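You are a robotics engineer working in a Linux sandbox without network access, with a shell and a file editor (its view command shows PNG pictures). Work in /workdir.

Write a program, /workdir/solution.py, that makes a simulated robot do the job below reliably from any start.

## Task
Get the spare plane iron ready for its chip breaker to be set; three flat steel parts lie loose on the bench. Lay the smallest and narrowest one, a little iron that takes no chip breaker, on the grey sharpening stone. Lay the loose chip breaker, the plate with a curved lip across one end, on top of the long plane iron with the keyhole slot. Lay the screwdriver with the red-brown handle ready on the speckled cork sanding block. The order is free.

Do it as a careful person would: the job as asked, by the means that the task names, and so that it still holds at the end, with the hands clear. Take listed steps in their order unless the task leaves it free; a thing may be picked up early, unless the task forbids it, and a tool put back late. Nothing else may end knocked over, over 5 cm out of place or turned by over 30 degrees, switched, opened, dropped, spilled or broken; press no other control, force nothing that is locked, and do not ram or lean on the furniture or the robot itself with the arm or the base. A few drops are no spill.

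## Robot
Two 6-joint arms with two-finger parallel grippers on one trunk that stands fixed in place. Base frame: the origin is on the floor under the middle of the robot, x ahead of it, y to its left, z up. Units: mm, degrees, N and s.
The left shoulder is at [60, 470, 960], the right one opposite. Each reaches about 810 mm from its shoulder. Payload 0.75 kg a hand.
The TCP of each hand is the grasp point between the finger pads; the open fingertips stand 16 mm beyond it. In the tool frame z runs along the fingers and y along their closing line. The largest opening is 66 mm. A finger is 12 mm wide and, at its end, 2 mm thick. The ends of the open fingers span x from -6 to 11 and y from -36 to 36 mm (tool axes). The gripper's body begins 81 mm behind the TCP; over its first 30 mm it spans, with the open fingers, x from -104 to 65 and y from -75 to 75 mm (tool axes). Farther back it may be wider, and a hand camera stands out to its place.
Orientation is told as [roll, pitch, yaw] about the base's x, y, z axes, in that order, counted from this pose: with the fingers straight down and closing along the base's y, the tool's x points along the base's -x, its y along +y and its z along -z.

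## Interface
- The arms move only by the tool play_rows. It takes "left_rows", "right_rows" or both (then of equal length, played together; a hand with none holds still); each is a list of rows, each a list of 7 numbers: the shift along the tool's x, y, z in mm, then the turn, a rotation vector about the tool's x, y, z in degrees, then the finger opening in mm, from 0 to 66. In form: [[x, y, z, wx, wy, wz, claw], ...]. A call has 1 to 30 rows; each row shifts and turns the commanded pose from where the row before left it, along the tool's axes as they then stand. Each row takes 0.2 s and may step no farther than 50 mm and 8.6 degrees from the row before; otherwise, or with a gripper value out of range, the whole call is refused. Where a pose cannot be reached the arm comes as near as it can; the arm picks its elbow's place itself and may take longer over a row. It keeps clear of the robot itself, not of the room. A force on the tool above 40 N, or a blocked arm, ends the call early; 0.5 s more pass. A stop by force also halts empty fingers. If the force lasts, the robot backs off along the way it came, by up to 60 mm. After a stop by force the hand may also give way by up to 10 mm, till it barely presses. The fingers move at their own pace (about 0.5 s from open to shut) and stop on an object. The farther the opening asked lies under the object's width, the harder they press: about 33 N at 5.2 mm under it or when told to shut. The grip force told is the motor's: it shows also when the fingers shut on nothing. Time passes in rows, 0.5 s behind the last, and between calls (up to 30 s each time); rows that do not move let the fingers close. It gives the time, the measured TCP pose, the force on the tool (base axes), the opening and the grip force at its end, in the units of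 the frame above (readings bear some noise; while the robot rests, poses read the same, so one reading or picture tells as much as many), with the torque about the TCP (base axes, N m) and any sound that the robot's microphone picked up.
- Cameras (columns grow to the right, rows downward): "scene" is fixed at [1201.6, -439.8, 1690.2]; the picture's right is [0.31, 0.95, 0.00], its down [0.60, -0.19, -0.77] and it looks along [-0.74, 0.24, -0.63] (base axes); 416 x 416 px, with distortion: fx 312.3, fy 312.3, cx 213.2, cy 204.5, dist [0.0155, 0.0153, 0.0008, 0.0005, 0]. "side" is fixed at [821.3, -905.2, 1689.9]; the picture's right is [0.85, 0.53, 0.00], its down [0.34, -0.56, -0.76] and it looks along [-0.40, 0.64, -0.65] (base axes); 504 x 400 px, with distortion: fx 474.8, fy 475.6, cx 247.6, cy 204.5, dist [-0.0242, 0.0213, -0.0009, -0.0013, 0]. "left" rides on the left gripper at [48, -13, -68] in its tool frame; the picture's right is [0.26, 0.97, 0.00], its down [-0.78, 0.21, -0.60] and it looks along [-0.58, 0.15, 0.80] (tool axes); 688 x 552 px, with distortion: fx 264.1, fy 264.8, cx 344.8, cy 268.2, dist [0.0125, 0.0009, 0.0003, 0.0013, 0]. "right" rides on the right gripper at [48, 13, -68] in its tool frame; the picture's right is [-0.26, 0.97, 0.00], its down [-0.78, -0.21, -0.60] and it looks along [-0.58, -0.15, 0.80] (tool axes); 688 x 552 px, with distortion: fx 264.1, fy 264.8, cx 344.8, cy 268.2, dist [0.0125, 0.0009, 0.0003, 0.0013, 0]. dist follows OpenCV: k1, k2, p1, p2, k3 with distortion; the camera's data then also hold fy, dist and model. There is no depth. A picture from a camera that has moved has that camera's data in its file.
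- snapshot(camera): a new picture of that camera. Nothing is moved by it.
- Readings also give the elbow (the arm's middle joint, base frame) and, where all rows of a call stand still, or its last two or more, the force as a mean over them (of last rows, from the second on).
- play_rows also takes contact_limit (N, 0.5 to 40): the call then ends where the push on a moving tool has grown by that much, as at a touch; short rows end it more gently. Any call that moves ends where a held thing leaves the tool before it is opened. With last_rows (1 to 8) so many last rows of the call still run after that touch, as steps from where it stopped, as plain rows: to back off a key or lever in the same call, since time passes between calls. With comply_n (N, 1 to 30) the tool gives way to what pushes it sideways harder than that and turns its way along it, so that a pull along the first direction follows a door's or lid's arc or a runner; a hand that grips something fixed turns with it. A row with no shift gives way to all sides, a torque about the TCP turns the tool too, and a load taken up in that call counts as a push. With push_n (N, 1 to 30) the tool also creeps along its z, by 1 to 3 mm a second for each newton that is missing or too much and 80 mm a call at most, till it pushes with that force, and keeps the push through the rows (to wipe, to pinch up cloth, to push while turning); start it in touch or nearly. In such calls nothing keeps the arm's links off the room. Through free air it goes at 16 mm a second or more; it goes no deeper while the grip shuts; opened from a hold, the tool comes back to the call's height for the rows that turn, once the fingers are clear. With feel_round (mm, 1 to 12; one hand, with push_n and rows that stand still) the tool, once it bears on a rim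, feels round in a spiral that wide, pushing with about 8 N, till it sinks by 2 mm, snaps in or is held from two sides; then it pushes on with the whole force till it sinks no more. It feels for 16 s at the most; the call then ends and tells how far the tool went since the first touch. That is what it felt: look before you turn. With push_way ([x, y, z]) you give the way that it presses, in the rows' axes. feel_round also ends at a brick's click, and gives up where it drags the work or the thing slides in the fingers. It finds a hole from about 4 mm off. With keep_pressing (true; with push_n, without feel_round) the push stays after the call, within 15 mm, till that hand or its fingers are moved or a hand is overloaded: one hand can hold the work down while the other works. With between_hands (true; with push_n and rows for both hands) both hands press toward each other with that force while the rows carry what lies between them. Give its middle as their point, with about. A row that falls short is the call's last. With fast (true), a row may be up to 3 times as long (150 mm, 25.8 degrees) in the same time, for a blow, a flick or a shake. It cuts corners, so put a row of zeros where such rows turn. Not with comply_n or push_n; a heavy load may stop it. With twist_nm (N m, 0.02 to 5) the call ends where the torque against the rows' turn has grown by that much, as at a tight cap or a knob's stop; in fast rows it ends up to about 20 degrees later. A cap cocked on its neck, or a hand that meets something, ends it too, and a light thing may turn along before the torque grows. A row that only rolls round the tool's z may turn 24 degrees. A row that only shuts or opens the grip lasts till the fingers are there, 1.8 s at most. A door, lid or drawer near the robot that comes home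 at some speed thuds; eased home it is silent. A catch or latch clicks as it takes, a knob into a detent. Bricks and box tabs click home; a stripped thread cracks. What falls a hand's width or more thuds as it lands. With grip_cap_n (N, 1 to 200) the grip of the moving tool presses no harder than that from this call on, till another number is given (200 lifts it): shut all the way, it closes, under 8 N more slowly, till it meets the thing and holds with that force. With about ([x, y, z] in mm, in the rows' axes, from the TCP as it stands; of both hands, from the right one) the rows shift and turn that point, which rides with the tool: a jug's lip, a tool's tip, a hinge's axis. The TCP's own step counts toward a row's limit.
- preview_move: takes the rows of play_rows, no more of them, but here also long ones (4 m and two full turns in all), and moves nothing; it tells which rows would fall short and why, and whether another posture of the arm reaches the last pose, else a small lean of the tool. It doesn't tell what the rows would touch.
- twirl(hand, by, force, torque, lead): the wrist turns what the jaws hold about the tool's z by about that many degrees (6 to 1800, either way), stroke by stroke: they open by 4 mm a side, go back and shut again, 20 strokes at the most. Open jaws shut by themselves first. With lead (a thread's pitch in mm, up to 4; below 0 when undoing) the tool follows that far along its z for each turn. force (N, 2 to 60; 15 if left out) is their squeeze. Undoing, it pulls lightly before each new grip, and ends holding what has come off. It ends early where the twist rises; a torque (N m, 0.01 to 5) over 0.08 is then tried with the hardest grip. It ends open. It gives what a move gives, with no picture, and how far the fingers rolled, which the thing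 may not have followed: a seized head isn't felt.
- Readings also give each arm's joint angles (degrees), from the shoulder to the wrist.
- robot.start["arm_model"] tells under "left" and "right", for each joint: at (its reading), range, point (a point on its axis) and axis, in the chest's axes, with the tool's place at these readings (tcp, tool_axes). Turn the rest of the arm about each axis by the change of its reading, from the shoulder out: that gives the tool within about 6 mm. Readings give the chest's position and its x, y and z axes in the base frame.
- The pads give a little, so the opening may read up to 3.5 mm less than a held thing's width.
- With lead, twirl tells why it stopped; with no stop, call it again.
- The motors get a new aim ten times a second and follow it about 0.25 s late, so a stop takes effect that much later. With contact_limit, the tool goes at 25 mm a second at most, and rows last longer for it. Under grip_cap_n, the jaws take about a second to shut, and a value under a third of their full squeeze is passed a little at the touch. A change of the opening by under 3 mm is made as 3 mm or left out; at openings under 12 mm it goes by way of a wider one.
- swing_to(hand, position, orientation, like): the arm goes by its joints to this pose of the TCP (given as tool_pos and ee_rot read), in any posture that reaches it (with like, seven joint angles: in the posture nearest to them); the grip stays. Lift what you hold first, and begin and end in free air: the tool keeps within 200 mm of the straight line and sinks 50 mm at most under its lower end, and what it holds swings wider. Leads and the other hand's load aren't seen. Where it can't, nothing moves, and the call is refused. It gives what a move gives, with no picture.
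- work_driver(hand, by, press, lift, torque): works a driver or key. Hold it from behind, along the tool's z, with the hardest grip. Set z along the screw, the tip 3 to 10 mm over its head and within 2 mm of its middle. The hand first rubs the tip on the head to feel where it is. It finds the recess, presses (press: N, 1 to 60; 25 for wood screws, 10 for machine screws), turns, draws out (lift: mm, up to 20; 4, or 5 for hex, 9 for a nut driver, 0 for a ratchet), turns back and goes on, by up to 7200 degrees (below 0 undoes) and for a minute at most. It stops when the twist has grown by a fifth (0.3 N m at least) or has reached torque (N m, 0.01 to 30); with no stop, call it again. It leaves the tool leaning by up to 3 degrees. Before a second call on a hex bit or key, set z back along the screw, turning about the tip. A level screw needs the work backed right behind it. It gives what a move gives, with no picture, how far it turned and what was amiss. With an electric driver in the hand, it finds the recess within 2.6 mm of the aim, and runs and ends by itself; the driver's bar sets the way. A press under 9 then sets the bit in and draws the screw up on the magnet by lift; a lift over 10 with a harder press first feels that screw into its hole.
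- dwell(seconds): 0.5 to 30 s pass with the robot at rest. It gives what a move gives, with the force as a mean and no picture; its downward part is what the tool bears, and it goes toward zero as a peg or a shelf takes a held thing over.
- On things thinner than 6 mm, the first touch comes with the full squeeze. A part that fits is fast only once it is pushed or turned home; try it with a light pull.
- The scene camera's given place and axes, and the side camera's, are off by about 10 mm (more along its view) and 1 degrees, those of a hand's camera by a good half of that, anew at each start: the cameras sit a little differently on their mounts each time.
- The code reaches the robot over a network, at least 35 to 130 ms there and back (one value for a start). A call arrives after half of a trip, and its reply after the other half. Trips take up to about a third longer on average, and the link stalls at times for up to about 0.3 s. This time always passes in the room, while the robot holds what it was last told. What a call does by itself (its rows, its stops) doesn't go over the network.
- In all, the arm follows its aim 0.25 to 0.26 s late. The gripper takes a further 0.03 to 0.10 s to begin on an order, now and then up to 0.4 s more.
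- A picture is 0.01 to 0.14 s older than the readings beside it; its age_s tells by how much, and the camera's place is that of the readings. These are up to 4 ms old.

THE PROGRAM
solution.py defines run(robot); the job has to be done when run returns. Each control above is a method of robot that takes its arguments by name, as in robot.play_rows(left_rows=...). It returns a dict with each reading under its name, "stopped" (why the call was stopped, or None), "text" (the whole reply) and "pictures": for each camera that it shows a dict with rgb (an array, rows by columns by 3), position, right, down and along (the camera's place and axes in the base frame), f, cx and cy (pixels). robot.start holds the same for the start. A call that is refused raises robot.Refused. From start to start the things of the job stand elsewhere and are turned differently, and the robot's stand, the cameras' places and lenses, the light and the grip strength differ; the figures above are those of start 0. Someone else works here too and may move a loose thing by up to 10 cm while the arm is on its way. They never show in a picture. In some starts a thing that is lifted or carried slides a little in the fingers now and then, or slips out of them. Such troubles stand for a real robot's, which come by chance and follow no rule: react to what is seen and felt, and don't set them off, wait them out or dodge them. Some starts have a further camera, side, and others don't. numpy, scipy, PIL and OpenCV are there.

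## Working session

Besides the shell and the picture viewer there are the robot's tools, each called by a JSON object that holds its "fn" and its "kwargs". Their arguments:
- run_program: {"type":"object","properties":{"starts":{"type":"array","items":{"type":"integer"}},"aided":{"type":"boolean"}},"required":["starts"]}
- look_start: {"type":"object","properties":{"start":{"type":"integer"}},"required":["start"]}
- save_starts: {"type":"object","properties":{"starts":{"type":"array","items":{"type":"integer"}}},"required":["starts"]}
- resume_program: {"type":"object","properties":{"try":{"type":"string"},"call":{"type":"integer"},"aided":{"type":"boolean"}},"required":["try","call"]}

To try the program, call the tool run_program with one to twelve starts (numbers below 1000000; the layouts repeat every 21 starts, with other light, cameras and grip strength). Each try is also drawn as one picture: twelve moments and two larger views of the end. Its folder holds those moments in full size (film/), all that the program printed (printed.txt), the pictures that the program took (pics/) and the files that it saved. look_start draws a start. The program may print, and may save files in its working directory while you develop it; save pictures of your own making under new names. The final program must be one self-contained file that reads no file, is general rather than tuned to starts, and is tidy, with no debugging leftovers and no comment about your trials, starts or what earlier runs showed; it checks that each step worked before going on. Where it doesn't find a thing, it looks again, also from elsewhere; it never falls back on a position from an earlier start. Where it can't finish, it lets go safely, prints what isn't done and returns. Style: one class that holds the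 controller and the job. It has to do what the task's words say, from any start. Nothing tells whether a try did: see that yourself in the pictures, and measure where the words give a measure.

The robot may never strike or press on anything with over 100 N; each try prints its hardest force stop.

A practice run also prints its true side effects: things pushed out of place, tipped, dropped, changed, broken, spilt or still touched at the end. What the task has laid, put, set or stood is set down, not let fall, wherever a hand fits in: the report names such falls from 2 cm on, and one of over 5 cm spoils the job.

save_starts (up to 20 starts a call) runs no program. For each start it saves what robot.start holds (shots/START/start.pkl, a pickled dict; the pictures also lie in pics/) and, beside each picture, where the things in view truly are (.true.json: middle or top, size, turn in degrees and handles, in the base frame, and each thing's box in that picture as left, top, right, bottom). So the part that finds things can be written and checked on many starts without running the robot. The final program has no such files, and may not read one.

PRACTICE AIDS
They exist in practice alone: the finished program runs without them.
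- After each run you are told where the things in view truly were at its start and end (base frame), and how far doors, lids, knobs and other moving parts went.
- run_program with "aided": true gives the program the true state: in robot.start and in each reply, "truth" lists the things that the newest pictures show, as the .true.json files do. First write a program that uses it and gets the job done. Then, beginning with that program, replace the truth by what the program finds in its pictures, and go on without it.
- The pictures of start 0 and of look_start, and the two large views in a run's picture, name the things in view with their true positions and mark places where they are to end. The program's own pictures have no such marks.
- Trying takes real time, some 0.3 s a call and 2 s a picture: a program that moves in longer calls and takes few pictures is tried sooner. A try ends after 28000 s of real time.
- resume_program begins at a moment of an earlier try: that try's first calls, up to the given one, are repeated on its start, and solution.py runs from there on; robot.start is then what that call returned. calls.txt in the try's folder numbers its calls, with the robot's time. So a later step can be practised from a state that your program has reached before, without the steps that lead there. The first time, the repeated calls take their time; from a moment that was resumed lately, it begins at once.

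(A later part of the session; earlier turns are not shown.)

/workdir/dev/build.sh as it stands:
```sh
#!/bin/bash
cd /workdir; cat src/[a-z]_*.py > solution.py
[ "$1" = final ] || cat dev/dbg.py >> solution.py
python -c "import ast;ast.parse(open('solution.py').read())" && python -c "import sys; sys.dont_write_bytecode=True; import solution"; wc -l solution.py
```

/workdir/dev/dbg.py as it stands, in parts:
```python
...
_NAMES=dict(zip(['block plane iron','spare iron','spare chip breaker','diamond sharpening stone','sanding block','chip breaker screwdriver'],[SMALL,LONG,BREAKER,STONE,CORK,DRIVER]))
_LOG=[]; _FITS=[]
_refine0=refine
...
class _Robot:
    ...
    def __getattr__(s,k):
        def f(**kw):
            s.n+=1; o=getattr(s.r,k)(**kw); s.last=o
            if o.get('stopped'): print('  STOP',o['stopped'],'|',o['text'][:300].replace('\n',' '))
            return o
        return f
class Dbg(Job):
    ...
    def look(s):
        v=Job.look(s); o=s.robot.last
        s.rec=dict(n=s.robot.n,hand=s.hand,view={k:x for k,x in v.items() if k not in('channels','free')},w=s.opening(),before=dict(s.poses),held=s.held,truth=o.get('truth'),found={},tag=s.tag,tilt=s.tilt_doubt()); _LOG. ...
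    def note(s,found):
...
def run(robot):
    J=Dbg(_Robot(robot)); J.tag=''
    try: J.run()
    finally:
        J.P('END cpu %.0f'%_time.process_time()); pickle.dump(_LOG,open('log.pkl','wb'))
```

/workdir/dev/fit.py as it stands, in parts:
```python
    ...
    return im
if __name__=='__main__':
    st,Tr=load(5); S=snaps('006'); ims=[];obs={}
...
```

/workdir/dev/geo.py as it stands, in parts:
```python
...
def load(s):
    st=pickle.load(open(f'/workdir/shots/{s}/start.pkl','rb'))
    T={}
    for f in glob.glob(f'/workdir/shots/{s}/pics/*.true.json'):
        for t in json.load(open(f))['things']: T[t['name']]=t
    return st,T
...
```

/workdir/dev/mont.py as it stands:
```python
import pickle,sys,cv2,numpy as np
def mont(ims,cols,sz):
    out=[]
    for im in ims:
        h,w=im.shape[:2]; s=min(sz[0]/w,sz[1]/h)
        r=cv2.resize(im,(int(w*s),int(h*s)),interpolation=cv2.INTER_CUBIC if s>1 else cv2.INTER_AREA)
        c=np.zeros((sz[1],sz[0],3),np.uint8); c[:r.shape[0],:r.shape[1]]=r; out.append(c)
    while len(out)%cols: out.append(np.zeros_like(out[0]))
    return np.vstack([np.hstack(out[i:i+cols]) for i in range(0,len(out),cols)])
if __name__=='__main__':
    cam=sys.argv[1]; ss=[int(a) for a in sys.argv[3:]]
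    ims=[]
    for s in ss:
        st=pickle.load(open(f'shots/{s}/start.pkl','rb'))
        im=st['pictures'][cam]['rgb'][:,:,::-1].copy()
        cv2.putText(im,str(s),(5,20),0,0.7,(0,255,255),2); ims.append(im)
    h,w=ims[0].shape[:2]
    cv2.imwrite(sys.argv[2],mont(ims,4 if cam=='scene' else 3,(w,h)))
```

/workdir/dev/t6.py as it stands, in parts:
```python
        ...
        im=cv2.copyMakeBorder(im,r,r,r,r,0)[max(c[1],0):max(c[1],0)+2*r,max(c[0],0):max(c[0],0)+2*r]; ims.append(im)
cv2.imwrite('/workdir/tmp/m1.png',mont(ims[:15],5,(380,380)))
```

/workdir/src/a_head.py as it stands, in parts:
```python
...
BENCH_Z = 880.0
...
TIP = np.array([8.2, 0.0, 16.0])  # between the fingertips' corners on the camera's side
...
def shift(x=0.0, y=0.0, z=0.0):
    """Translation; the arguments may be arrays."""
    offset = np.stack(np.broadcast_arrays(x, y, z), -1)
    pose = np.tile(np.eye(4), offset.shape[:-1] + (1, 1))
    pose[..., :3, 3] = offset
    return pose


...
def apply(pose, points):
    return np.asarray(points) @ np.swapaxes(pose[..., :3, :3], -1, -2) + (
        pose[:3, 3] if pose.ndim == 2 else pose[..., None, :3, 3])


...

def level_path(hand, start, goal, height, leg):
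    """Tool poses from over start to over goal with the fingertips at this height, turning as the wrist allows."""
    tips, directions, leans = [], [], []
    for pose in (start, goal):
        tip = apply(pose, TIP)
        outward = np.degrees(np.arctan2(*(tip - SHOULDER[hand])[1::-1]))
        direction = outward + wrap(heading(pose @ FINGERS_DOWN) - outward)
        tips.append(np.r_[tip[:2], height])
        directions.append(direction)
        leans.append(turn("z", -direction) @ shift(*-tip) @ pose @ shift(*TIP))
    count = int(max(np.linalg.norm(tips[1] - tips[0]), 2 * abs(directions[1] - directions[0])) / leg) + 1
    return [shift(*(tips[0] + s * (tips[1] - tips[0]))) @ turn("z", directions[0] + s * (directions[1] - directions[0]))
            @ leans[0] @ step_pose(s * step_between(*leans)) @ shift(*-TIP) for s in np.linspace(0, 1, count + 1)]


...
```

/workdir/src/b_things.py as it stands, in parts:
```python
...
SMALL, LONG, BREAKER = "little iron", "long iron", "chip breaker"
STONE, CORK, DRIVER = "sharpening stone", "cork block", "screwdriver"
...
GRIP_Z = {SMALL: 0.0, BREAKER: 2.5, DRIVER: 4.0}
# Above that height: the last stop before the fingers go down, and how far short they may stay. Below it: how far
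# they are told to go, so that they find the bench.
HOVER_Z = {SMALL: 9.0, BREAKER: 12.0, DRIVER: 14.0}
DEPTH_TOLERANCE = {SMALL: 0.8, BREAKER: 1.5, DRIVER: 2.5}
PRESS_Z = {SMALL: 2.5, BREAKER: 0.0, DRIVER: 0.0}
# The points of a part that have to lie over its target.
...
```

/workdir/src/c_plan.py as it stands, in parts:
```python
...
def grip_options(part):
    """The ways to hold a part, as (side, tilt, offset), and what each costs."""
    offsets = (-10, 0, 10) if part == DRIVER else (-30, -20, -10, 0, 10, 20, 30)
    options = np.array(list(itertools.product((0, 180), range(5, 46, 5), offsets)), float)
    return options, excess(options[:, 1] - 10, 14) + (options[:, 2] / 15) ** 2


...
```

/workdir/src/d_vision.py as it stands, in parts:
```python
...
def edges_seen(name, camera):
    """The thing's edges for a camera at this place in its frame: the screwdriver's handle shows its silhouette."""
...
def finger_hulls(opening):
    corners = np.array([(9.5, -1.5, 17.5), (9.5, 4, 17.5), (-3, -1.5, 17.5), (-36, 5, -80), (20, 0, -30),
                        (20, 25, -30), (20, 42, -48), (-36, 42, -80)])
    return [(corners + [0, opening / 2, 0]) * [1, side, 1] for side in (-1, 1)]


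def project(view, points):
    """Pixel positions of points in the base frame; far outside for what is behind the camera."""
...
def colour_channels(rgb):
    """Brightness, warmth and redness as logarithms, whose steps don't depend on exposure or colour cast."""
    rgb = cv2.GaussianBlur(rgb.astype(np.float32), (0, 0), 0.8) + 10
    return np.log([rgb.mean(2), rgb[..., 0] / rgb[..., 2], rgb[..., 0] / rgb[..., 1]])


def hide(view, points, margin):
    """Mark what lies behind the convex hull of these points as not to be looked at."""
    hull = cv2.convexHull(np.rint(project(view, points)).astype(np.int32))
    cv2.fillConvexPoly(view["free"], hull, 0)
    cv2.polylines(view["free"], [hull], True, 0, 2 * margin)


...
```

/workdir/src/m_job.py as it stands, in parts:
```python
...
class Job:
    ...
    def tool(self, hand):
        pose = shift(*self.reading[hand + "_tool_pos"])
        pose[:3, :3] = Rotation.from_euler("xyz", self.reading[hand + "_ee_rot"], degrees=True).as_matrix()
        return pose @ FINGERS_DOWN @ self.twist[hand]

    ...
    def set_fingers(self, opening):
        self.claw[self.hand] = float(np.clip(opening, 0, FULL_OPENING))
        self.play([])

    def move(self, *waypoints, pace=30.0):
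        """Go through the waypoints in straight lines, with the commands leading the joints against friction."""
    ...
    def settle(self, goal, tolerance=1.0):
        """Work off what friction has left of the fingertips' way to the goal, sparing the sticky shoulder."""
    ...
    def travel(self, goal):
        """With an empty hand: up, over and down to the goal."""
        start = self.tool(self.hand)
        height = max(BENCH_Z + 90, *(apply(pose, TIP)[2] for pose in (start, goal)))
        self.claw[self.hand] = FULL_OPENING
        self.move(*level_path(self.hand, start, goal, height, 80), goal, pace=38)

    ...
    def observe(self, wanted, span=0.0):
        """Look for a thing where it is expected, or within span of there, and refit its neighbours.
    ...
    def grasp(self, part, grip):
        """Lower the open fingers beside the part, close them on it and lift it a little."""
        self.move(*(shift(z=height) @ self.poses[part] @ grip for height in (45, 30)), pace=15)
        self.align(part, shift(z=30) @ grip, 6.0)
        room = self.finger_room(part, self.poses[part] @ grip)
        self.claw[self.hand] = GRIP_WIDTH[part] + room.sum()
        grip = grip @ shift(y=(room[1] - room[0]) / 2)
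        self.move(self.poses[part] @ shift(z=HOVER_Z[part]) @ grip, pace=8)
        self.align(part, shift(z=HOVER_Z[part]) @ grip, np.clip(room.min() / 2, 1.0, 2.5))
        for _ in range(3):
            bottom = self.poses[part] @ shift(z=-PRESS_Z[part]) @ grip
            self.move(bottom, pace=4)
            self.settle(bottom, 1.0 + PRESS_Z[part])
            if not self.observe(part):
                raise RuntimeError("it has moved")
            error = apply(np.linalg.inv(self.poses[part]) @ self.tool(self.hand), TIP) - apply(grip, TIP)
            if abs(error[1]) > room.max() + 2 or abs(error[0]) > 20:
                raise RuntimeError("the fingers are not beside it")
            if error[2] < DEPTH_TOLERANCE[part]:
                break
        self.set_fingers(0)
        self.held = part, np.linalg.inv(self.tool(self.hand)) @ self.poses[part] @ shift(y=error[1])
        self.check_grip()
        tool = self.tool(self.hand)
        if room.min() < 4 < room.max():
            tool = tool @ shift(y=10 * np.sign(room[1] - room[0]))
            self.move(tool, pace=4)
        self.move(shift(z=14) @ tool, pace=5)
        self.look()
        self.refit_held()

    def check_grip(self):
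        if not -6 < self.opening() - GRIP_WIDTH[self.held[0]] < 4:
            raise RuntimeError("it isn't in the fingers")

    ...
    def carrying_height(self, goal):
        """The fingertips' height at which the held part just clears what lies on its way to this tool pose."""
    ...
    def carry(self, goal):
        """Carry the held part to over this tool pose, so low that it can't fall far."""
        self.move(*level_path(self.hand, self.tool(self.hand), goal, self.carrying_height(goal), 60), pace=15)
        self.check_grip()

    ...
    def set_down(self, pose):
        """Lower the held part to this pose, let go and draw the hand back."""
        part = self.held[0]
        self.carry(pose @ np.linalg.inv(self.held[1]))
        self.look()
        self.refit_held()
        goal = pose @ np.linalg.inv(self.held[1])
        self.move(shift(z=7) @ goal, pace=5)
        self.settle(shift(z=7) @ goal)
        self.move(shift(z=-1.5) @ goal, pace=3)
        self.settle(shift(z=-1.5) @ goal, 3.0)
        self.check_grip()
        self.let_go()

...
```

```bash
cd /workdir; python - <<'E'
p='src/a_head.py'; s=open(p).read()
s=s.replace('''def level_path(hand, start, goal, height, leg):
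    """Tool poses from over start to over goal with the fingertips at this height, turning as the wrist allows."""
    tips, directions, leans = [], [], []
    for pose in (start, goal):''','''def path_over(hand, start, goal, heights, leg):
    """Tool poses from over start to over goal, with the fingertips at these two heights, turning as the wrist allows."""
    tips, directions, leans = [], [], []
    for pose, height in zip((start, goal), heights):''')
open(p,'w').write(s)
p='src/m_job.py'; s=open(p).read()
s=s.replace('''        height = max(BENCH_Z + 90, *(apply(pose, TIP)[2] for pose in (start, goal)))
''','''        heights = [max(BENCH_Z + 70, apply(pose, TIP)[2]) for pose in (start, goal)]
''').replace("level_path(self.hand, start, goal, height, 80)","path_over(self.hand, start, goal, heights, 80)")
s=s.replace("level_path(self.hand, self.tool(self.hand), goal, self.carrying_height(goal), 60)","path_over(self.hand, self.tool(self.hand), goal, [self.carrying_height(goal)] * 2, 60)")
a=s.index("        for _ in range(3):\n            bottom"); b=s.index("        self.check_grip()\n        tool = self.tool")
s=s[:a]+'''        depth = PRESS_Z[part]
        for _ in range(3):
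            self.move(self.poses[part] @ shift(z=-depth) @ grip, pace=4)
            if not self.observe(part):
                raise RuntimeError("it has moved")
            error = apply(np.linalg.inv(self.poses[part]) @ self.tool(self.hand), TIP) - apply(grip, TIP)
            if abs(error[1]) > room.max() + 2 or abs(error[0]) > 20:
                raise RuntimeError("the fingers are not beside it")
            if error[2] < 2.8:
                break
            depth += 3
        in_tool = np.linalg.inv(self.tool(self.hand)) @ self.poses[part]
        self.set_fingers(0)
        self.held = part, shift(y=-in_tool[1, 3]) @ in_tool
'''+s[b:]
s=s.replace("self.move(shift(z=14) @ tool, pace=5)","self.move(shift(z=16) @ tool, pace=5)")
s=s.replace('''        self.settle(shift(z=-1.5) @ goal, 3.0)
''','').replace("self.move(shift(z=-1.5) @ goal, pace=3)","self.move(shift(z=-3) @ goal, pace=3)")
open(p,'w').write(s)
p='src/b_things.py'; s=open(p).read()
s=s.replace('''# Above that height: the last stop before the fingers go down, and how far short they may stay. Below it: how far
# they are told to go, so that they find the bench.''','''# How far over that height the fingertips make their last stop, and how far under it they are told to go.''')
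s=s.replace('''DEPTH_TOLERANCE = {SMALL: 0.8, BREAKER: 1.5, DRIVER: 2.5}
PRESS_Z = {SMALL: 2.5, BREAKER: 0.0, DRIVER: 0.0}''','''PRESS_Z = {SMALL: 5.0, BREAKER: 1.0, DRIVER: 0.0}''')
open(p,'w').write(s)
p='src/c_plan.py'; s=open(p).read()
s=s.replace('''(-10, 0, 10) if part == DRIVER else (-30, -20, -10, 0, 10, 20, 30)''','''{SMALL: range(-30, 31, 10), BREAKER: range(-20, 31, 10), DRIVER: range(-10, 11, 10)}[part]''')
open(p,'w').write(s)
p='dev/dbg.py'; s=open(p).read()
s=s.replace("_LOG=[]; _FITS=[]","""_LOG=[]; _TXT=[]; _print=print
def print(*a):
    t=' '.join(str(x) for x in a); _TXT.append(t)
    if not t.startswith(('[',' ')): _print(t[:150])""")
s=s.replace("pickle.dump(_LOG,open('log.pkl','wb'))","pickle.dump(_LOG,open('log.pkl','wb')); open('dbg.txt','w').write('\\n'.join(_TXT)+'\\n')")
s=s.replace("""            if o.get('stopped'): print('  STOP',o['stopped'],'|',o['text'][:300].replace('\\n',' '))""","""            if o.get('stopped') or 'out of reach' in o['text']: print('  STOP',o['stopped'],'|',o['text'][:400].replace('\\n',' '))""")
open(p,'w').write(s)
E
dev/build.sh
```

```text
1114 solution.py
```

{"fn": "run_program", "kwargs": {"starts": [0,8,9,12], "aided": true}}

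```text
start 0: the program ran to its end; ended at 292 s after 194 calls; force stops 0; side effects: sander was pushed out of place; picture: runs/009_start0/film.png
truly, at the start (base frame, mm): block plane iron middle [514.0, -26.0, 881.0], turned -71.0 degrees; diamond sharpening stone middle [540.0, -220.0, 893.0], turned 90.0 degrees; spare chip breaker middle [440.0, 123.0, 888.0], turned 0.0 degrees; spare iron middle [504.0, -82.0, 883.0], turned -63.0 degrees; chip breaker screwdriver middle [651.0, 264.0, 890.0], turned 88.0 degrees; sanding block middle [538.0, 89.0, 895.0], turned -171.0 degrees; spare chip breaker screw middle [440.0, 142.0, 883.0], turned to 179.9 degrees (shut 0.0, open 180.0); smoothing plane lever cap middle [505.0, -535.0, 939.0], turned -8.0 degrees; smoothing plane chip breaker middle [505.0, -533.0, 932.0], turned -8.0 degrees; poplar batten middle [549.0, -636.0, 884.0], turned -7.0 degrees; smoothing plane iron middle [508.0, -509.0, 950.0], turned -8.0 degrees; smoothing plane cam lever middle [512.0, -488.0, 988.0], turned to -0.0 degrees (shut 0.0, open 95.0); smoothing plane middle [507.0, -516.0, 942.0], turned -8.0 degrees; smoothing plane depth wheel middle [510.0, -496.0, 914.0], turned to 60.0 degrees (shut -120.0, open 240.0); smoothing plane lateral lever middle [515.0, -465.0, 985.0], turned to 0.0 degrees (shut -24.0, open 24.0); jack plane lever cap middle [605.0, -511.0, 939.0], turned -9.0 degrees
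truly, at the end (base frame, mm): block plane iron middle [540.0, -219.0, 907.0], turned -90.0 degrees; diamond sharpening stone middle [540.0, -220.0, 893.0], turned 90.0 degrees; spare chip breaker middle [499.0, -85.0, 891.0], turned -62.0 degrees; spare iron middle [504.0, -82.0, 881.0], turned -63.0 degrees; chip breaker screwdriver middle [539.0, 224.0, 920.0], turned 99.0 degrees; sanding block middle [513.0, 224.0, 895.0], turned -172.0 degrees; smoothing plane lateral lever middle [515.0, -465.0, 985.0], turned to 0.0 degrees (shut -24.0, open 24.0); smoothing plane cam lever middle [512.0, -488.0, 988.0], turned to -0.0 degrees (shut 0.0, open 95.0); smoothing plane iron middle [508.0, -509.0, 950.0], turned -8.0 degrees; smoothing plane lever cap middle [505.0, -535.0, 939.0], turned -8.0 degrees; smoothing plane middle [507.0, -516.0, 942.0], turned -8.0 degrees; smoothing plane depth wheel middle [510.0, -496.0, 914.0], turned to 60.0 degrees (shut -120.0, open 240.0); smoothing plane chip breaker middle [505.0, -533.0, 932.0], turned -8.0 degrees; jack plane cam lever middle [613.0, -465.0, 988.0], turned to -0.0 degrees (shut 0.0, open 95.0); jack plane lateral lever middle [616.0, -442.0, 986.0], turned to 0.0 degrees (shut -24.0, open 24.0); beeswax block middle [560.0, 400.0, 891.0], turned 70.0 degrees
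truly, parts that move: spare chip breaker screw turns from 0 (shut) to 180 (open) degrees: 179.9 at the start, 179.3 to 180 on the way, 179.3 at the end; smoothing plane cam lever turns from 0 (shut) to 95 (open) degrees: -0 at the start, -0 to -0 on the way, -0 at the end; smoothing plane depth wheel turns from -120 (shut) to 240 (open) degrees: 60 at the start, 60 to 60 on the way, 60 at the end; smoothing plane lateral lever turns from -24 (shut) to 24 (open) degrees: 0 at the start, 0 to 0 on the way, 0 at the end; jack plane cam lever turns from 0 (shut) to 95 (open) degrees: -0 at the start, -0 to -0 on the way, -0 at the end; jack plane lateral lever turns from -24 (shut) to 24 (open) degrees: 0 at the start, 0 to 0 on the way, 0 at the end; jack plane depth wheel turns from -120 (shut) to 240 (open) degrees: 60 at the start, 60 to 60 on the way, 60 at the end; short jack plane depth wheel turns from -120 (shut) to 240 (open) degrees: 60 at the start, 60 to 60 on the way, 60 at the end
screwdriver: the cork block isn't where it was
screwdriver: the cork block isn't where it was
done

start 8: the program ran to its end; ended at 242 s after 154 calls; force stops 1, the hardest at 40 N; side effects: none; picture: runs/009_start8/film.png
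truly, at the start (base frame, mm): block plane iron middle [401.0, -7.0, 881.0], turned 112.0 degrees; diamond sharpening stone middle [507.0, -146.0, 893.0], turned 89.0 degrees; spare chip breaker middle [390.0, 173.0, 888.0], turned 0.0 degrees; spare iron middle [454.0, -32.0, 883.0], turned -63.0 degrees; chip breaker screwdriver middle [352.0, 358.0, 890.0], turned 0.0 degrees; sanding block middle [542.0, 239.0, 895.0], turned 46.0 degrees; spare chip breaker screw middle [390.0, 192.0, 883.0], turned to 179.9 degrees (shut 0.0, open 180.0); beeswax block middle [510.0, 450.0, 891.0], turned 70.0 degrees; smoothing plane lateral lever middle [465.0, -415.0, 985.0], turned to 0.0 degrees (shut -24.0, open 24.0); short jack plane cam lever middle [756.0, 304.0, 985.0], turned to -0.0 degrees (shut 0.0, open 95.0); short jack plane lateral lever middle [757.0, 327.0, 983.0], turned to 0.0 degrees (shut -24.0, open 24.0); short jack plane iron middle [755.0, 285.0, 946.0], turned -2.0 degrees; short jack plane lever cap middle [754.0, 259.0, 935.0], turned -2.0 degrees; short jack plane chip breaker middle [754.0, 261.0, 927.0], turned -2.0 degrees; smoothing plane cam lever middle [462.0, -438.0, 988.0], turned to -0.0 degrees (shut 0.0, open 95.0); short jack plane middle [755.0, 281.0, 943.0], turned -2.0 degrees
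truly, at the end (base frame, mm): block plane iron middle [509.0, -145.0, 907.0], turned 90.0 degrees; diamond sharpening stone middle [507.0, -146.0, 893.0], turned 89.0 degrees; spare chip breaker middle [442.0, -35.0, 891.0], turned -63.0 degrees; spare iron middle [455.0, -32.0, 881.0], turned -63.0 degrees; chip breaker screwdriver middle [352.0, 359.0, 890.0], turned 0.0 degrees; sanding block middle [542.0, 239.0, 895.0], turned 46.0 degrees; smoothing plane cam lever middle [462.0, -438.0, 988.0], turned to -0.0 degrees (shut 0.0, open 95.0); smoothing plane lateral lever middle [465.0, -415.0, 985.0], turned to 0.0 degrees (shut -24.0, open 24.0); smoothing plane iron middle [458.0, -459.0, 950.0], turned -8.0 degrees; smoothing plane lever cap middle [455.0, -485.0, 939.0], turned -8.0 degrees; smoothing plane chip breaker middle [455.0, -483.0, 932.0], turned -8.0 degrees; smoothing plane middle [457.0, -466.0, 942.0], turned -8.0 degrees; smoothing plane depth wheel middle [460.0, -446.0, 914.0], turned to 60.0 degrees (shut -120.0, open 240.0); jack plane cam lever middle [563.0, -415.0, 988.0], turned to -0.0 degrees (shut 0.0, open 95.0); jack plane lateral lever middle [566.0, -392.0, 986.0], turned to 0.0 degrees (shut -24.0, open 24.0); jack plane iron middle [559.0, -435.0, 950.0], turned -9.0 degrees
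truly, parts that move: spare chip breaker screw turns from 0 (shut) to 180 (open) degrees: 179.9 at the start, 178.7 to 179.9 on the way, 178.7 at the end; smoothing plane lateral lever turns from -24 (shut) to 24 (open) degrees: 0 at the start, 0 to 0 on the way, 0 at the end; short jack plane cam lever turns from 0 (shut) to 95 (open) degrees: -0 at the start, -0 to -0 on the way, -0 at the end; short jack plane lateral lever turns from -24 (shut) to 24 (open) degrees: 0 at the start, 0 to 0 on the way, 0 at the end; smoothing plane cam lever turns from 0 (shut) to 95 (open) degrees: -0 at the start, -0 to -0 on the way, -0 at the end; smoothing plane depth wheel turns from -120 (shut) to 240 (open) degrees: 60 at the start, 60 to 60 on the way, 60 at the end; jack plane cam lever turns from 0 (shut) to 95 (open) degrees: -0 at the start, -0 to -0 on the way, -0 at the end; jack plane lateral lever turns from -24 (shut) to 24 (open) degrees: 0 at the start, 0 to 0 on the way, 0 at the end
screwdriver: the cork block isn't where it was
screwdriver: the arm stopped: stopped in row 15 (left hand): the force on the tool passed its limit at 40 N (the readings are from after the stop); th
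screwdriver: it isn't where it was
screwdriver: it isn't where it was
screwdriver: it isn't where it was
screwdriver: it isn't where it was
screwdriver: it isn't where it was
screwdriver: it isn't where it was
not done: screwdriver

start 9: the program ran to its end; ended at 209 s after 141 calls; force stops 0; side effects: none; picture: runs/009_start9/film.png
truly, at the start (base frame, mm): block plane iron middle [511.0, 39.0, 881.0], turned -117.0 degrees; diamond sharpening stone middle [609.0, -159.0, 893.0], turned -87.0 degrees; spare chip breaker middle [490.0, 173.0, 888.0], turned 0.0 degrees; spare iron middle [554.0, -32.0, 881.0], turned -63.0 degrees; chip breaker screwdriver middle [487.0, 450.0, 890.0], turned 165.0 degrees; sanding block middle [650.0, 238.0, 895.0], turned 17.0 degrees; spare chip breaker screw middle [490.0, 192.0, 883.0], turned to 179.9 degrees (shut 0.0, open 180.0); beeswax block middle [610.0, 450.0, 891.0], turned 70.0 degrees
truly, at the end (base frame, mm): block plane iron middle [600.0, -167.0, 907.0], turned 93.0 degrees; diamond sharpening stone middle [609.0, -159.0, 893.0], turned -87.0 degrees; spare chip breaker middle [557.0, -45.0, 891.0], turned -64.0 degrees; spare iron middle [554.0, -32.0, 881.0], turned -63.0 degrees; chip breaker screwdriver middle [681.0, 242.0, 920.0], turned 94.0 degrees; sanding block middle [656.0, 240.0, 895.0], turned 13.0 degrees; smoothing plane cam lever middle [562.0, -438.0, 988.0], turned to -0.0 degrees (shut 0.0, open 95.0); smoothing plane lateral lever middle [565.0, -415.0, 985.0], turned to 0.0 degrees (shut -24.0, open 24.0); smoothing plane iron middle [558.0, -459.0, 950.0], turned -8.0 degrees; smoothing plane lever cap middle [555.0, -485.0, 939.0], turned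 -8.0 degrees; smoothing plane chip breaker middle [555.0, -483.0, 932.0], turned -8.0 degrees; smoothing plane middle [557.0, -466.0, 942.0], turned -8.0 degrees; smoothing plane depth wheel middle [560.0, -446.0, 914.0], turned to 60.0 degrees (shut -120.0, open 240.0); jack plane cam lever middle [663.0, -415.0, 988.0], turned to -0.0 degrees (shut 0.0, open 95.0); jack plane iron middle [659.0, -435.0, 950.0], turned -9.0 degrees; beeswax block middle [610.0, 450.0, 891.0], turned 70.0 degrees
truly, parts that move: spare chip breaker screw turns from 0 (shut) to 180 (open) degrees: 179.9 at the start, 179.3 to 180 on the way, 179.3 at the end; smoothing plane cam lever turns from 0 (shut) to 95 (open) degrees: -0 at the start, -0 to -0 on the way, -0 at the end; smoothing plane lateral lever turns from -24 (shut) to 24 (open) degrees: 0 at the start, 0 to 0 on the way, 0 at the end; smoothing plane depth wheel turns from -120 (shut) to 240 (open) degrees: 60 at the start, 60 to 60 on the way, 60 at the end; jack plane cam lever turns from 0 (shut) to 95 (open) degrees: -0 at the start, -0 to -0 on the way, -0 at the end; jack plane lateral lever turns from -24 (shut) to 24 (open) degrees: 0 at the start, 0 to 0 on the way, 0 at the end; short jack plane cam lever turns from 0 (shut) to 95 (open) degrees: -0 at the start, -0 to -0 on the way, -0 at the end; jack plane depth wheel turns from -120 (shut) to 240 (open) degrees: 60 at the start, 60 to 60 on the way, 60 at the end
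done

start 12: the program ran to its end; ended at 185 s after 143 calls; force stops 4, the hardest at 40 N; side effects: none; picture: runs/009_start12/film.png
truly, at the start (base frame, mm): block plane iron middle [604.0, -53.0, 881.0], turned -63.0 degrees; diamond sharpening stone middle [629.0, -251.0, 893.0], turned 89.0 degrees; spare chip breaker middle [490.0, 73.0, 888.0], turned 0.0 degrees; spare iron middle [554.0, -132.0, 881.0], turned -63.0 degrees; chip breaker screwdriver middle [465.0, 333.0, 890.0], turned 124.0 degrees; sanding block middle [679.0, 155.0, 895.0], turned 7.0 degrees; spare chip breaker screw middle [490.0, 92.0, 883.0], turned to 179.9 degrees (shut 0.0, open 180.0); beeswax block middle [610.0, 350.0, 891.0], turned 70.0 degrees
truly, at the end (base frame, mm): block plane iron middle [626.0, -242.0, 907.0], turned -92.0 degrees; diamond sharpening stone middle [629.0, -251.0, 893.0], turned 89.0 degrees; spare chip breaker middle [544.0, -136.0, 891.0], turned -62.0 degrees; spare iron middle [554.0, -132.0, 881.0], turned -63.0 degrees; chip breaker screwdriver middle [709.0, 147.0, 890.0], turned 90.0 degrees; sanding block middle [703.0, 191.0, 895.0], turned -3.0 degrees; smoothing plane cam lever middle [562.0, -538.0, 988.0], turned to -0.0 degrees (shut 0.0, open 95.0); smoothing plane iron middle [558.0, -559.0, 950.0], turned -8.0 degrees; smoothing plane depth wheel middle [560.0, -546.0, 914.0], turned to 60.0 degrees (shut -120.0, open 240.0); smoothing plane middle [557.0, -566.0, 942.0], turned -8.0 degrees; smoothing plane lever cap middle [555.0, -585.0, 939.0], turned -8.0 degrees; smoothing plane chip breaker middle [555.0, -583.0, 932.0], turned -8.0 degrees; beeswax block middle [610.0, 350.0, 891.0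], turned 70.0 degrees; jack plane cam lever middle [663.0, -515.0, 988.0], turned to -0.0 degrees (shut 0.0, open 95.0); jack plane iron middle [659.0, -535.0, 950.0], turned -9.0 degrees; jack plane lever cap middle [655.0, -561.0, 939.0], turned -9.0 degrees
truly, parts that move: spare chip breaker screw turns from 0 (shut) to 180 (open) degrees: 179.9 at the start, 179.9 to 180 on the way, 180 at the end; smoothing plane lateral lever turns from -24 (shut) to 24 (open) degrees: 0 at the start, 0 to 0 on the way, 0 at the end; smoothing plane cam lever turns from 0 (shut) to 95 (open) degrees: -0 at the start, -0 to -0 on the way, -0 at the end; smoothing plane depth wheel turns from -120 (shut) to 240 (open) degrees: 60 at the start, 60 to 60 on the way, 60 at the end; short jack plane depth wheel turns from -120 (shut) to 240 (open) degrees: 60 at the start, 60 to 60 on the way, 60 at the end; short jack plane cam lever turns from 0 (shut) to 95 (open) degrees: -0 at the start, -0 to -0 on the way, -0 at the end; short jack plane lateral lever turns from -24 (shut) to 24 (open) degrees: 0 at the start, 0 to 0 on the way, 0 at the end; jack plane depth wheel turns from -120 (shut) to 240 (open) degrees: 60 at the start, 60 to 60 on the way, 60 at the end
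screwdriver: the arm stopped: stopped in row 2 (left hand): the force on the tool passed its limit at 40 N (the readings are from after the stop); the
screwdriver: the arm stopped: stopped in row 2 (left hand): the force on the tool passed its limit at 40 N (the readings are from after the stop); the
screwdriver: it has moved
screwdriver: the arm stopped: stopped in row 2 (left hand): the force on the tool passed its limit at 40 N (the readings are from after the stop); the
screwdriver: it isn't where it was
screwdriver: the arm stopped: stopped in row 2 (left hand): the force on the tool passed its limit at 40 N (the readings are from after the stop); the
screwdriver: it has moved
not done: screwdriver
```

```bash
cd /workdir; cat > dev/lg.sh <<'E'
#!/bin/bash
# lg.sh run_start pattern nlines
f=$(ls -d /workdir/runs/$1*/ | head -1)dbg.txt
awk -v p="$2" '$0~p{f=1} f' $f | grep -v "^        (" | sed 's/ tw \[[^]]*\] mt [0-9.]*//; s/ lean \[[^]]*\]//; s/  */ /g' | head -${3:-50} | cut -c1-${4:-170}
E
chmod +x dev/lg.sh; dev/lg.sh 009_start0 "plan screwdriver" 75; echo; dev/lg.sh 009_start12 "plan screwdriver" 48 260
```

```text
 plan screwdriver 0.9 left [180. 20. 0.] None
[ 98 155.0] == inspect screwdriver
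[100 158.2] see l tip [616.4 276.8 947.9] dir -1 F [-20.4 8.5 -4.3] w 64.8
 screwdriv q0.92 at [654.5 262.3 881.3 177.9] d [11.7 13.1 5.7 -0.9]
 plan screwdriver -0.8 left [180. 20. 0.] None
[100 158.2] == grasp screwdriver
[101 160.1] settle [ 1.4 -0.8 -2.5] -> [ 1.4 -0.8 -2.5] [0. 0. 0.] 0
[102 160.1] see l tip [626. 262.6 912.9] dir -2 F [-9.5 5. 1.2] w 64.8
 screwdriv q0.93 at [653.2 262.2 881. 177.9] d [ 1.3 0.1 -0.3 0.1]
 room [10. 10.]
[104 162.5] settle [-0.5 0.3 -6.4] -> [-0.4 -0.6 -0.9] [-0.2 0.3 0.2] 1
[105 162.5] see l tip [622.8 262.8 898.1] dir -2 F [-6.1 3.3 -7.4] w 50.8
 screwdriv q0.94 at [652.6 262.2 881.3 177.9] d [ 0.6 0.1 0.3 -0.1]
[107 164.3] see l tip [623.2 262.5 888.4] dir -2 F [20.8 -8.8 1. ] w 50.8
 screwdriv q0.93 at [652.3 261.8 881.1 177.7] d [ 0.3 0.4 -0.1 -0.1]
[109 165.7] see l tip [622.8 261.3 881.8] dir -2 F [ 3.5 -2.5 6.2] w 50.8
 screwdriv q0.89 at [652.1 261.7 880.9 177.6] d [ 0.2 0.1 -0.3 -0.1]
[110 167.4] fingers 0.0 l tip [623.1 262. 881.4] dir -2 F [0.3 0. 5.1] w 28.0
[112 169.1] held q0.88 [ 0.8 0.2 1.1 0.1 2.1 -0.4] tip in part [28.5 0.1 0.8] l tip [621.8 261.6 889.2] dir -2 F [-4.2 1.4 -7.8] w 28.0
[112 169.1] == aim 
[115 176.9] held q0.89 [ 0.1 -0. 0.1 0.3 -0.1 0.2] tip in part [28.4 0. 0.6] l tip [457.1 107.4 922.8] dir -75 F [-12.7 8.7 -5.2] w 28.0
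[115 176.9] see l tip [457.1 107.6 922.8] dir -75 F [-12.7 8.7 -5.2] w 28.0
 chip brea q0.96 at [498.6 -85. 877. 26.2] d [-0.7 2.2 -5. 0.3]
[117 180.1] held q0.93 [-0.1 0. 0. -0. 0.3 -0.1] tip in part [28.4 0.1 0.8] l tip [558.4 169. 926.3] dir -75 F [-24.3 11.7 -4.9] w 28.0
[117 180.1] see l tip [558.4 169. 926.3] dir -75 F [-24.3 11.7 -4.9] w 28.0
[119 183.8] held q0.94 [ 0.1 0.1 0.3 0.1 -0.1 0. ] tip in part [28.4 0. 0.5] l tip [458.1 28.8 927.2] dir -75 F [-18.9 20.4 -6.5] w 28.0
[119 183.8] see l tip [458.1 28.8 927.2] dir -75 F [-18.9 20.4 -6.5] w 28.0
screwdriver: the cork block isn't where it was
[119 183.8] == recover 
[119 183.8] == set_down 
[121 190.6] held q0.91 [-0. -0.1 -0.2 -0. -0. 0. ] tip in part [28.4 0.1 0.7] l tip [623.7 263.8 902.2] dir -2 F [-26.2 10.6 -4.8] w 28.0
[124 194.3] settle [ 0.4 -0.5 -2.7] -> [-0.5 0.7 -0.2] [-0.2 0.1 -0.1] 2
 room [10. 10.]
[126 197.3] fingers 45.0 l tip [622.6 260.8 881.3] dir -2 F [-7.9 4.9 -2.6] w 44.8
[128 200.9] == survey 
[130 204.1] see l tip [ 386. 192.1 1171. ] dir -18 F [-15.3 14.6 -19. ] w 65.8
 cork bloc q0.99 at [501.6 243.6 876.5 33.4] d 
 screwdriv q1.00 at [655.3 264.5 879.6 179.2] d [-3.8 -4.5 -1.2 1.3]
 plan screwdriver 1.1 left [180. 15. 10.] None
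[130 204.1] == inspect screwdriver
[132 209.0] see l tip [600.9 267.3 956. ] dir -1 F [-23.9 9.8 -5.6] w 65.8
 screwdriv q0.98 at [654.3 262.6 879.3 178. ] d [ 1. 1.9 -0.3 -1.2]
 plan screwdriver -0.5 left [180. 15. 10.] None
[132 209.0] == grasp screwdriver
[133 211.4] settle [ 0.5 -0.1 0.8] -> [ 0.5 -0.1 0.8] [ 0.3 0.1 -0.1] 0
[134 211.4] see l tip [614.8 263.8 914.1] dir -2 F [ 3.5 -1.5 6.7] w 65.8
 screwdriv q0.94 at [652.8 262.2 879.6 177.9] d [ 1.5 0.4 0.2 -0.2]
 room [10. 10.]
[139 217.3] settle [ 1.7 -0.8 -0.2] -> [ 1.8 -2.2 2.9] [ 0.3 -0.3 -0.2] 4
[140 217.3] see l tip [614.6 261.5 900.4] dir -2 F [ 6.9 -2.7 -0.2] w 50.8
 screwdriv q0.81 at [652.6 261.7 879.4 177.6] d [ 0.1 0.6 -0.1 -0.3]
[142 219.3] see l tip [612.5 263.3 882. ] dir -3 F [-6.6 2.4 3.5] w 50.8
 screwdriv q0.70 at [652.3 261.7 879.8 177.4] d [ 0.3 -0. 0.4 -0.1]
[143 221.0] fingers 0.0 l tip [612.3 263.2 881. ] dir -3 F [-0.3 1.3 5.7] w 29.4
[145 222.6] held q0.83 [0.1 0.1 1.7 0.9 1.3 0. ] tip in part [39.7 -0.2 1.3] l tip [612. 262.4 892.4] dir -3 F [ 0.4 -1. -5.8] w 29.4
[145 222.6] == aim 
[147 227.3] held q0.74 [-0.2 -0.1 -0. 0.6 0.3 0.1] tip in part [40. -0.1 1.5] l tip [497.5 224.5 917.4] dir 33 F [ 19.4 -11.3 -2.3] w 29.4
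[147 227.3] see l tip [497.5 224.5 917.4] dir 33 F [ 19.4 -11.3 -2.3] w 29.4
[149 229.8] held q0.84 [ 0.1 0.2 0.1 0.1 -0.1 -0.2] tip in part [39.8 -0.2 1.3] l tip [438.9 261.9 921.9] dir 33 F [15.4 -9.7 -1.3] w 29.4
[149 229.8] see l tip [438.9 261.9 921.9] dir 33 F [15.4 -9.7 -1.3] w 29.4
[151 233.0] held q0.78 [ 0.3 0.1 0.1 0.1 -0.3 0.1] tip in part [39.6 -0.4 1. ] l tip [516.3 324. 925.2] dir 33 F [-16.7 6.2 -4. ] w 29.4
[151 233.0] see l tip [516.3 324. 925.2] dir 33 F [-16.7 6.2 -4. ] w 29.4
screwdriver: the cork block isn't where it was
[151 233.0] == recover 
[151 233.0] == set_down 
[153 237.6] held q0.87 [-0.1 0.1 -0.2 0.9 -0. 0.1] tip in part [39.7 -0.5 1.2] l tip [612.9 261.3 892.2] dir -3 F [-6.3 3.3 1.3] w 29.4
[158 243.1] settle [ 0.7 -1.1 -2.9] -> [ 0.5 -0.9 -0.3] [-0.2 0.2 -0.1] 4
 room [10. 10.]
[160 245.8] fingers 45.0 l tip [614.7 265.2 882.1] dir -3 F [16.8 -8.3 6.2] w 45.1
[162 249.2] == survey 
[164 252.4] see l tip [ 387.4 190.6 1169.6] dir -18 F [-6. 6.4 -5.1] w 66.1
 cork bloc q1.00 at [515. 220.4 875.3 8.6] d 
 screwdriv q0.99 at [656.3 262.3 876.3 178.5] d [-2.6 -2. -4.3 1. ]
 plan screwdriver 1.3 left [180. 15. 10.] None
[164 252.4] == inspect screwdriver

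 plan screwdriver 6.8 left [180. 40. 10.] None
[ 56 81.5] == inspect screwdriver
[ 58 84.2] see l tip [408.4 291.2 947.2] dir 33 F [ 1.1 -1.9 6.8] w 65.9
 screwdriv q0.86 at [ 470.6 329.9 881.7 -148.9] d [ 5.2 2.6 1.7 -1.5]
 plan screwdriver 5.1 left [180. 40. 10.] None
[ 58 84.2] == grasp screwdriver
[ 59 86.1] settle [ 1.3 -1.4 1.7] -> [ 1.3 -1.4 1.7] [ 0.3 -0. -0.2] 0
[ 60 86.1] see l tip [437.6 307.9 917.4] dir 31 F [ 1.5 -2.8 7.6] w 65.9
 screwdriv q0.89 at [ 468.2 329.8 881.7 -148.8] d [ 2.1 -1.1 -0. 0.1]
 room [10. 10.]
[ 63 89.5] settle [ 1.1 -2.2 2.1] -> [-0.1 0.6 -0.7] [-0. 0.1 -0.2] 2
[ 64 89.5] see l tip [433.8 309.6 899. ] dir 31 F [-0.3 0.2 2.1] w 51.0
 screwdriv q0.76 at [ 468.2 328.7 881.7 -149.2] d [ 0.6 0.9 0. -0.3]
[ 66 91.2] see l tip [435.4 306.2 888.5] dir 31 F [ 2.3 -1.4 6.5] w 51.0
 screwdriv q0.79 at [ 467.9 328.1 881.4 -149.1] d [ 0.5 0.4 -0.2 0. ]
[ 68 92.5] see l tip [435.3 305.3 885. ] dir 32 F [ 2.4 -2.6 7.7] w 51.0
 screwdriv q0.74 at [ 468.1 328.5 881.6 -149. ] d [-0.3 -0.3 0.2 0.2]
[ 69 93.6] fingers 0.0 l tip [435.3 305.1 884.8] dir 31 F [ 0.2 -1. 7.6] w 30.5
[ 71 95.2] held q0.63 [ 0. 0. -0. -0. 0. -0.] tip in part [40.1 -0.1 3.3] l tip [434.9 304.4 898.6] dir 31 F [ -0.5 1.1 -11.7] w 30.5
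[ 71 95.2] == aim 
[ 73 100.4] held q0.65 [ 0. 0. -0. -0. 0. -0.] tip in part [40.1 -0.1 3.3] l tip [672.7 144.4 922.6] dir -14 F [-29.2 17.4 -5. ] w 30.5
[ 73 100.4] see l tip [672.7 144.4 922.6] dir -14 F [-29.2 17.4 -5. ] w 30.5
[ 75 102.9] held q0.69 [ 0.1 -3.8 -1.7 -0.2 -0.6 4.2] tip in part [40.2 0.7 4.6] l tip [633.3 85. 922.2] dir -14 F [-24.6 21.2 -3.9] w 30.2
[ 75 102.9] see l tip [633.2 84.9 922.2] dir -13 F [-24.6 21.2 -3.9] w 30.2
 cork bloc q0.82 at [681.4 149.7 880.4 5.4] d [ 0. -0.9 0.4 -0.5]
[ 75 102.9] == set_down 
[ 77 105.8] held q0.65 [-0. 0. -0. -0. -0. -0.] tip in part [40.2 0.7 4.6] l tip [663.3 151.4 913.9] dir -8 F [ 29.3 -19.2 -0.5] w 30.2
[ 80 109.0] settle [ 0.2 0.1 -7.6] -> [ 0.4 -0.2 -0.6] [-0.3 0.7 -0.5] 2
 room [10. 10.]
[ 82 111.5] fingers 45.0 l tip [665.4 149.2 912.6] dir -8 F [ 2.1 -2.4 -2.5] w 45.1
[ 83 113.2] == inspect screwdriver
[ 85 114.8] see l tip [627.2 152.5 963. ] dir -4 F [ 25.4 -17. 1.1] w 65.9
 screwdriv q0.79 at [712.6 144.8 881.3 176.9] d [ -7.6 1.9 -27.2 1.4]
 cork bloc q0.86 at [693.3 190.4 881.8 176.5] d [ 15.7 39.4 1.4 171.2]
[ 85 114.8] == survey 
 plan screwdriver 126.4 left [180. 40. 10.] None
[ 85 114.8] == inspect screwdriver
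[ 87 117.2] see l tip [633.1 149.6 943.2] dir -3 F [-9.3 8.1 1.3] w 65.9
 screwdriv q0.82 at [710. 144.8 881.7 177.2] d [2.5 0.1 0.4 0.2]
 cork bloc q0.96 at [696.9 192.1 879.4 175.8] d [-3.5 -2. -2.4 -0.7]
 plan screwdriver 88.1 left [180. 40. 10.] None
[ 87 117.2] == grasp screwdriver
[ 88 119.6] settle [ 0.8 -0.6 -0.3] -> [ 0.8 -0.6 -0.3] [ 0.3 0. -0.1] 0
[ 89 119.6] see l tip [670.9 146.2 915.4] dir -3 F [ 6.1 -4.9 7. ] w 65.9
 screwdriv q0.76 at [709.9 145.4 881.6 177.3] d [ 0.2 -0.6 -0.1 0.1]
 cork bloc q0.79 at [695.4 192.4 879.7 175.3] d [ 1.5 -0.1 0.3 -0.5]
 room [10. 1.5]
 STOP stopped in row 2 (left hand): the force on the tool passed its limit at 40 N (the readings are from after the stop); the commanded pose is now the measured one | time: 124.1 left_tool_pos: [668.9, 143.4, 930.6] left_ee_rot: [0.8, -42.5, -4.0] left_ft_for
```

```bash
cd /workdir; cat > dev/sv.py <<'E'
# sv.py run_start n1 n2 ... : show logged views with expected (blue), found (green), held (yellow)
from lib import *
def getview(r):
    v=dict(r['view']); v.pop('q',None); v['channels']=colour_channels(v['rgb']); v['free']=np.zeros(v['rgb'].shape[:2],np.uint8); v['free'][4:-4,4:-4]=1
    for h in finger_hulls(r['w']): hide(v,apply(v['tool'],h),3)
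    return v
def draw(im,v,n,P,c):
    for p in project(v,apply(P,edges_seen(n,(np.linalg.inv(P)@v['camera'])[:3,3])[0])):
        if abs(p).max()<2000: cv2.circle(im,(int(p[0]*4),int(p[1]*4)),4,c,-1,cv2.LINE_AA,2)
_C={}
def loglist(run):
    if run not in _C: _C[run]=pickle.load(open(glob.glob('/workdir/runs/%s/log.pkl'%run)[0],'rb'))
    L=_C[run]; return L['views'] if isinstance(L,dict) else L
if __name__=='__main__':
    ims=[]
    for a in sys.argv[1:]:
        if '_' in a: run=a; continue
        r=[r for r in loglist(run) if r['n']==int(a)][0]; v=getview(r); im=v['rgb'][:,:,::-1].copy()
        for n,P in r['before'].items():
            if n not in r['found'] and not(r['held'] and r['held'][0]==n): draw(im,v,n,P,(255,80,0))
        for n,P in r['found'].items(): draw(im,v,n,P,(0,255,0))
        if r.get('held2'): draw(im,v,r['held2'][0],v['tool']@r['held2'][1],(0,255,255))
        im=im[:380].copy(); cv2.putText(im,f"{run} {a} {r['tag']}",(5,370),0,0.6,(0,255,255),2); ims.append(im)
    cv2.imwrite('/workdir/tmp/m1.png',mont(ims,min(3,len(ims)),(620,342)))
E
cd dev; python sv.py 009_start0 112 115 117 119 147 149 009_start12 73 75 77 85 ; ../dev/lg.sh 009_start8 "plan screwdriver" 70 | tail -52
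```

```text
[105 146.3] held q0.91 [ 0.2 -0.3 -0.1 -0. -0.1 0.3] tip in part [29. 0. 5.3] l tip [534.7 214.5 922.5] dir 52 F [-25.8 16.3 -7.5] w 28.5
[105 146.3] see l tip [534.7 214.5 922.5] dir 52 F [-25.8 16.3 -7.5] w 28.5
[107 148.7] held q0.88 [-1.1 0.3 3.4 -0.4 5.5 -0.4] tip in part [29.8 -0. 4.8] l tip [455.7 236. 921.6] dir 52 F [ 18.7 -11.7 0.9] w 28.5
[107 148.7] see l tip [455.7 236. 921.6] dir 52 F [ 18.7 -11.7 0.9] w 28.5
[109 151.6] held q0.94 [ 0. -0.1 -0.3 -0. -0.4 0.2] tip in part [29.8 -0. 5. ] l tip [516.1 316.7 923.6] dir 52 F [-16.8 6.8 -3.9] w 28.5
[109 151.6] see l tip [516.1 316.7 923.6] dir 52 F [-16.8 6.8 -3.9] w 28.5
screwdriver: the cork block isn't where it was
[109 151.6] == recover 
[109 151.6] == set_down 
[112 163.7] held q0.96 [-0. -0. -0.1 -0.1 0. -0. ] tip in part [29.8 0. 5.1] l tip [353.3 387.6 900.1] dir -94 F [10.9 -2.7 -2.9] w 28.5
[116 167.8] settle [ 0.2 -0.5 3.2] -> [-0.4 -0.2 0.3] [ 0.2 0. -0.1] 3
 room [10. 10.]
[118 170.3] fingers 45.0 l tip [353.6 386.5 882.9] dir -94 F [ 2.5 -1.2 6.5] w 45.5
[120 173.2] == survey 
 STOP stopped in row 15 (left hand): the force on the tool passed its limit at 40 N (the readings are from after the stop); the commanded pose is now the measured one | t
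screwdriver: the arm stopped: stopped in row 15 (left hand): the force on the tool passed its limit at 40 N (the readings are from after the stop); the commanded pose is 
[122 177.7] == recover 
[123 178.6] == survey 
[125 179.9] see l tip [ 381.6 197.3 1170.6] dir -18 F [ 15.6 -13.2 11. ] w 66.0
 cork bloc q1.00 at [547.9 221.1 876.3 44.7] d 
 screwdriv q1.00 at [358.7 345. 871.1 89.7] d [-12.2 -8.4 -8.3 3.9]
 plan screwdriver 0.2 left [180. 15. 0.] None
[125 179.9] == inspect screwdriver
[127 185.6] see l tip [361.2 391.1 949.5] dir -91 F [1.5 0. 7.4] w 66.0
screwdriver: it isn't where it was
[127 185.6] == recover 
[128 187.0] == survey 
[130 190.6] see l tip [ 391.7 192. 1171.2] dir -18 F [-16.4 16.3 -19.2] w 66.0
 sharpenin q0.77 at [ 499.9 -150.6 877.2 -1.8] d [ -7.4 -10.6 -1.8 -3.3]
 cork bloc q1.00 at [542.7 228.4 877.5 44.4] d [ 1.4 8.8 -2.5 -0.3]
 screwdriv q1.00 at [355.9 352.6 877.2 89.2] d 
 chip brea q1.00 at [439.2 -45.4 877.7 25.8] d [-9.6 -9.5 -2.8 -4. ]
 plan screwdriver 0.1 left [180. 10. 0.] None
[130 190.6] == inspect screwdriver
[132 196.2] see l tip [356.3 392.6 958. ] dir -91 F [ 2. -1.5 7.7] w 66.0
screwdriver: it isn't where it was
[132 196.2] == recover 
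[133 197.5] == survey 
[135 201.1] see l tip [ 390.9 189.3 1169.4] dir -18 F [-16.6 16. -20.5] w 66.0
 sharpenin q0.94 at [ 497.6 -145.5 870. -2.6] d [-2.5 5. -7.2 -0.8]
 cork bloc q1.00 at [542.8 236.9 878. 44.4] d [ 6.1 6.1 0.5 -0. ]
 screwdriv q0.85 at [356. 363.2 880.7 88.9] d 
 chip brea q1.00 at [437.9 -35.8 871.7 25.9] d [ 3. 9.2 -6. 0.1]
 plan screwdriver 0.0 left [180. 10. 0.] None
[135 201.1] == inspect screwdriver
[137 206.2] see l tip [358.4 403.6 961.7] dir -91 F [ 0.9 -1.6 6.6] w 66.0
screwdriver: it isn't where it was
[137 206.2] == recover 
[138 207.5] == survey 
[140 211.1] see l tip [ 391. 189.5 1171.2] dir -18 F [-16.7 15.7 -20.1] w 66.0
 sharpenin q0.95 at [ 494.5 -144.9 869.6 -2.6] d [-3.1 0.5 -0.4 -0. ]
 cork bloc q0.99 at [541.1 237.3 876.2 44.3] d [-1. 1.4 -1.8 -0.1]
```

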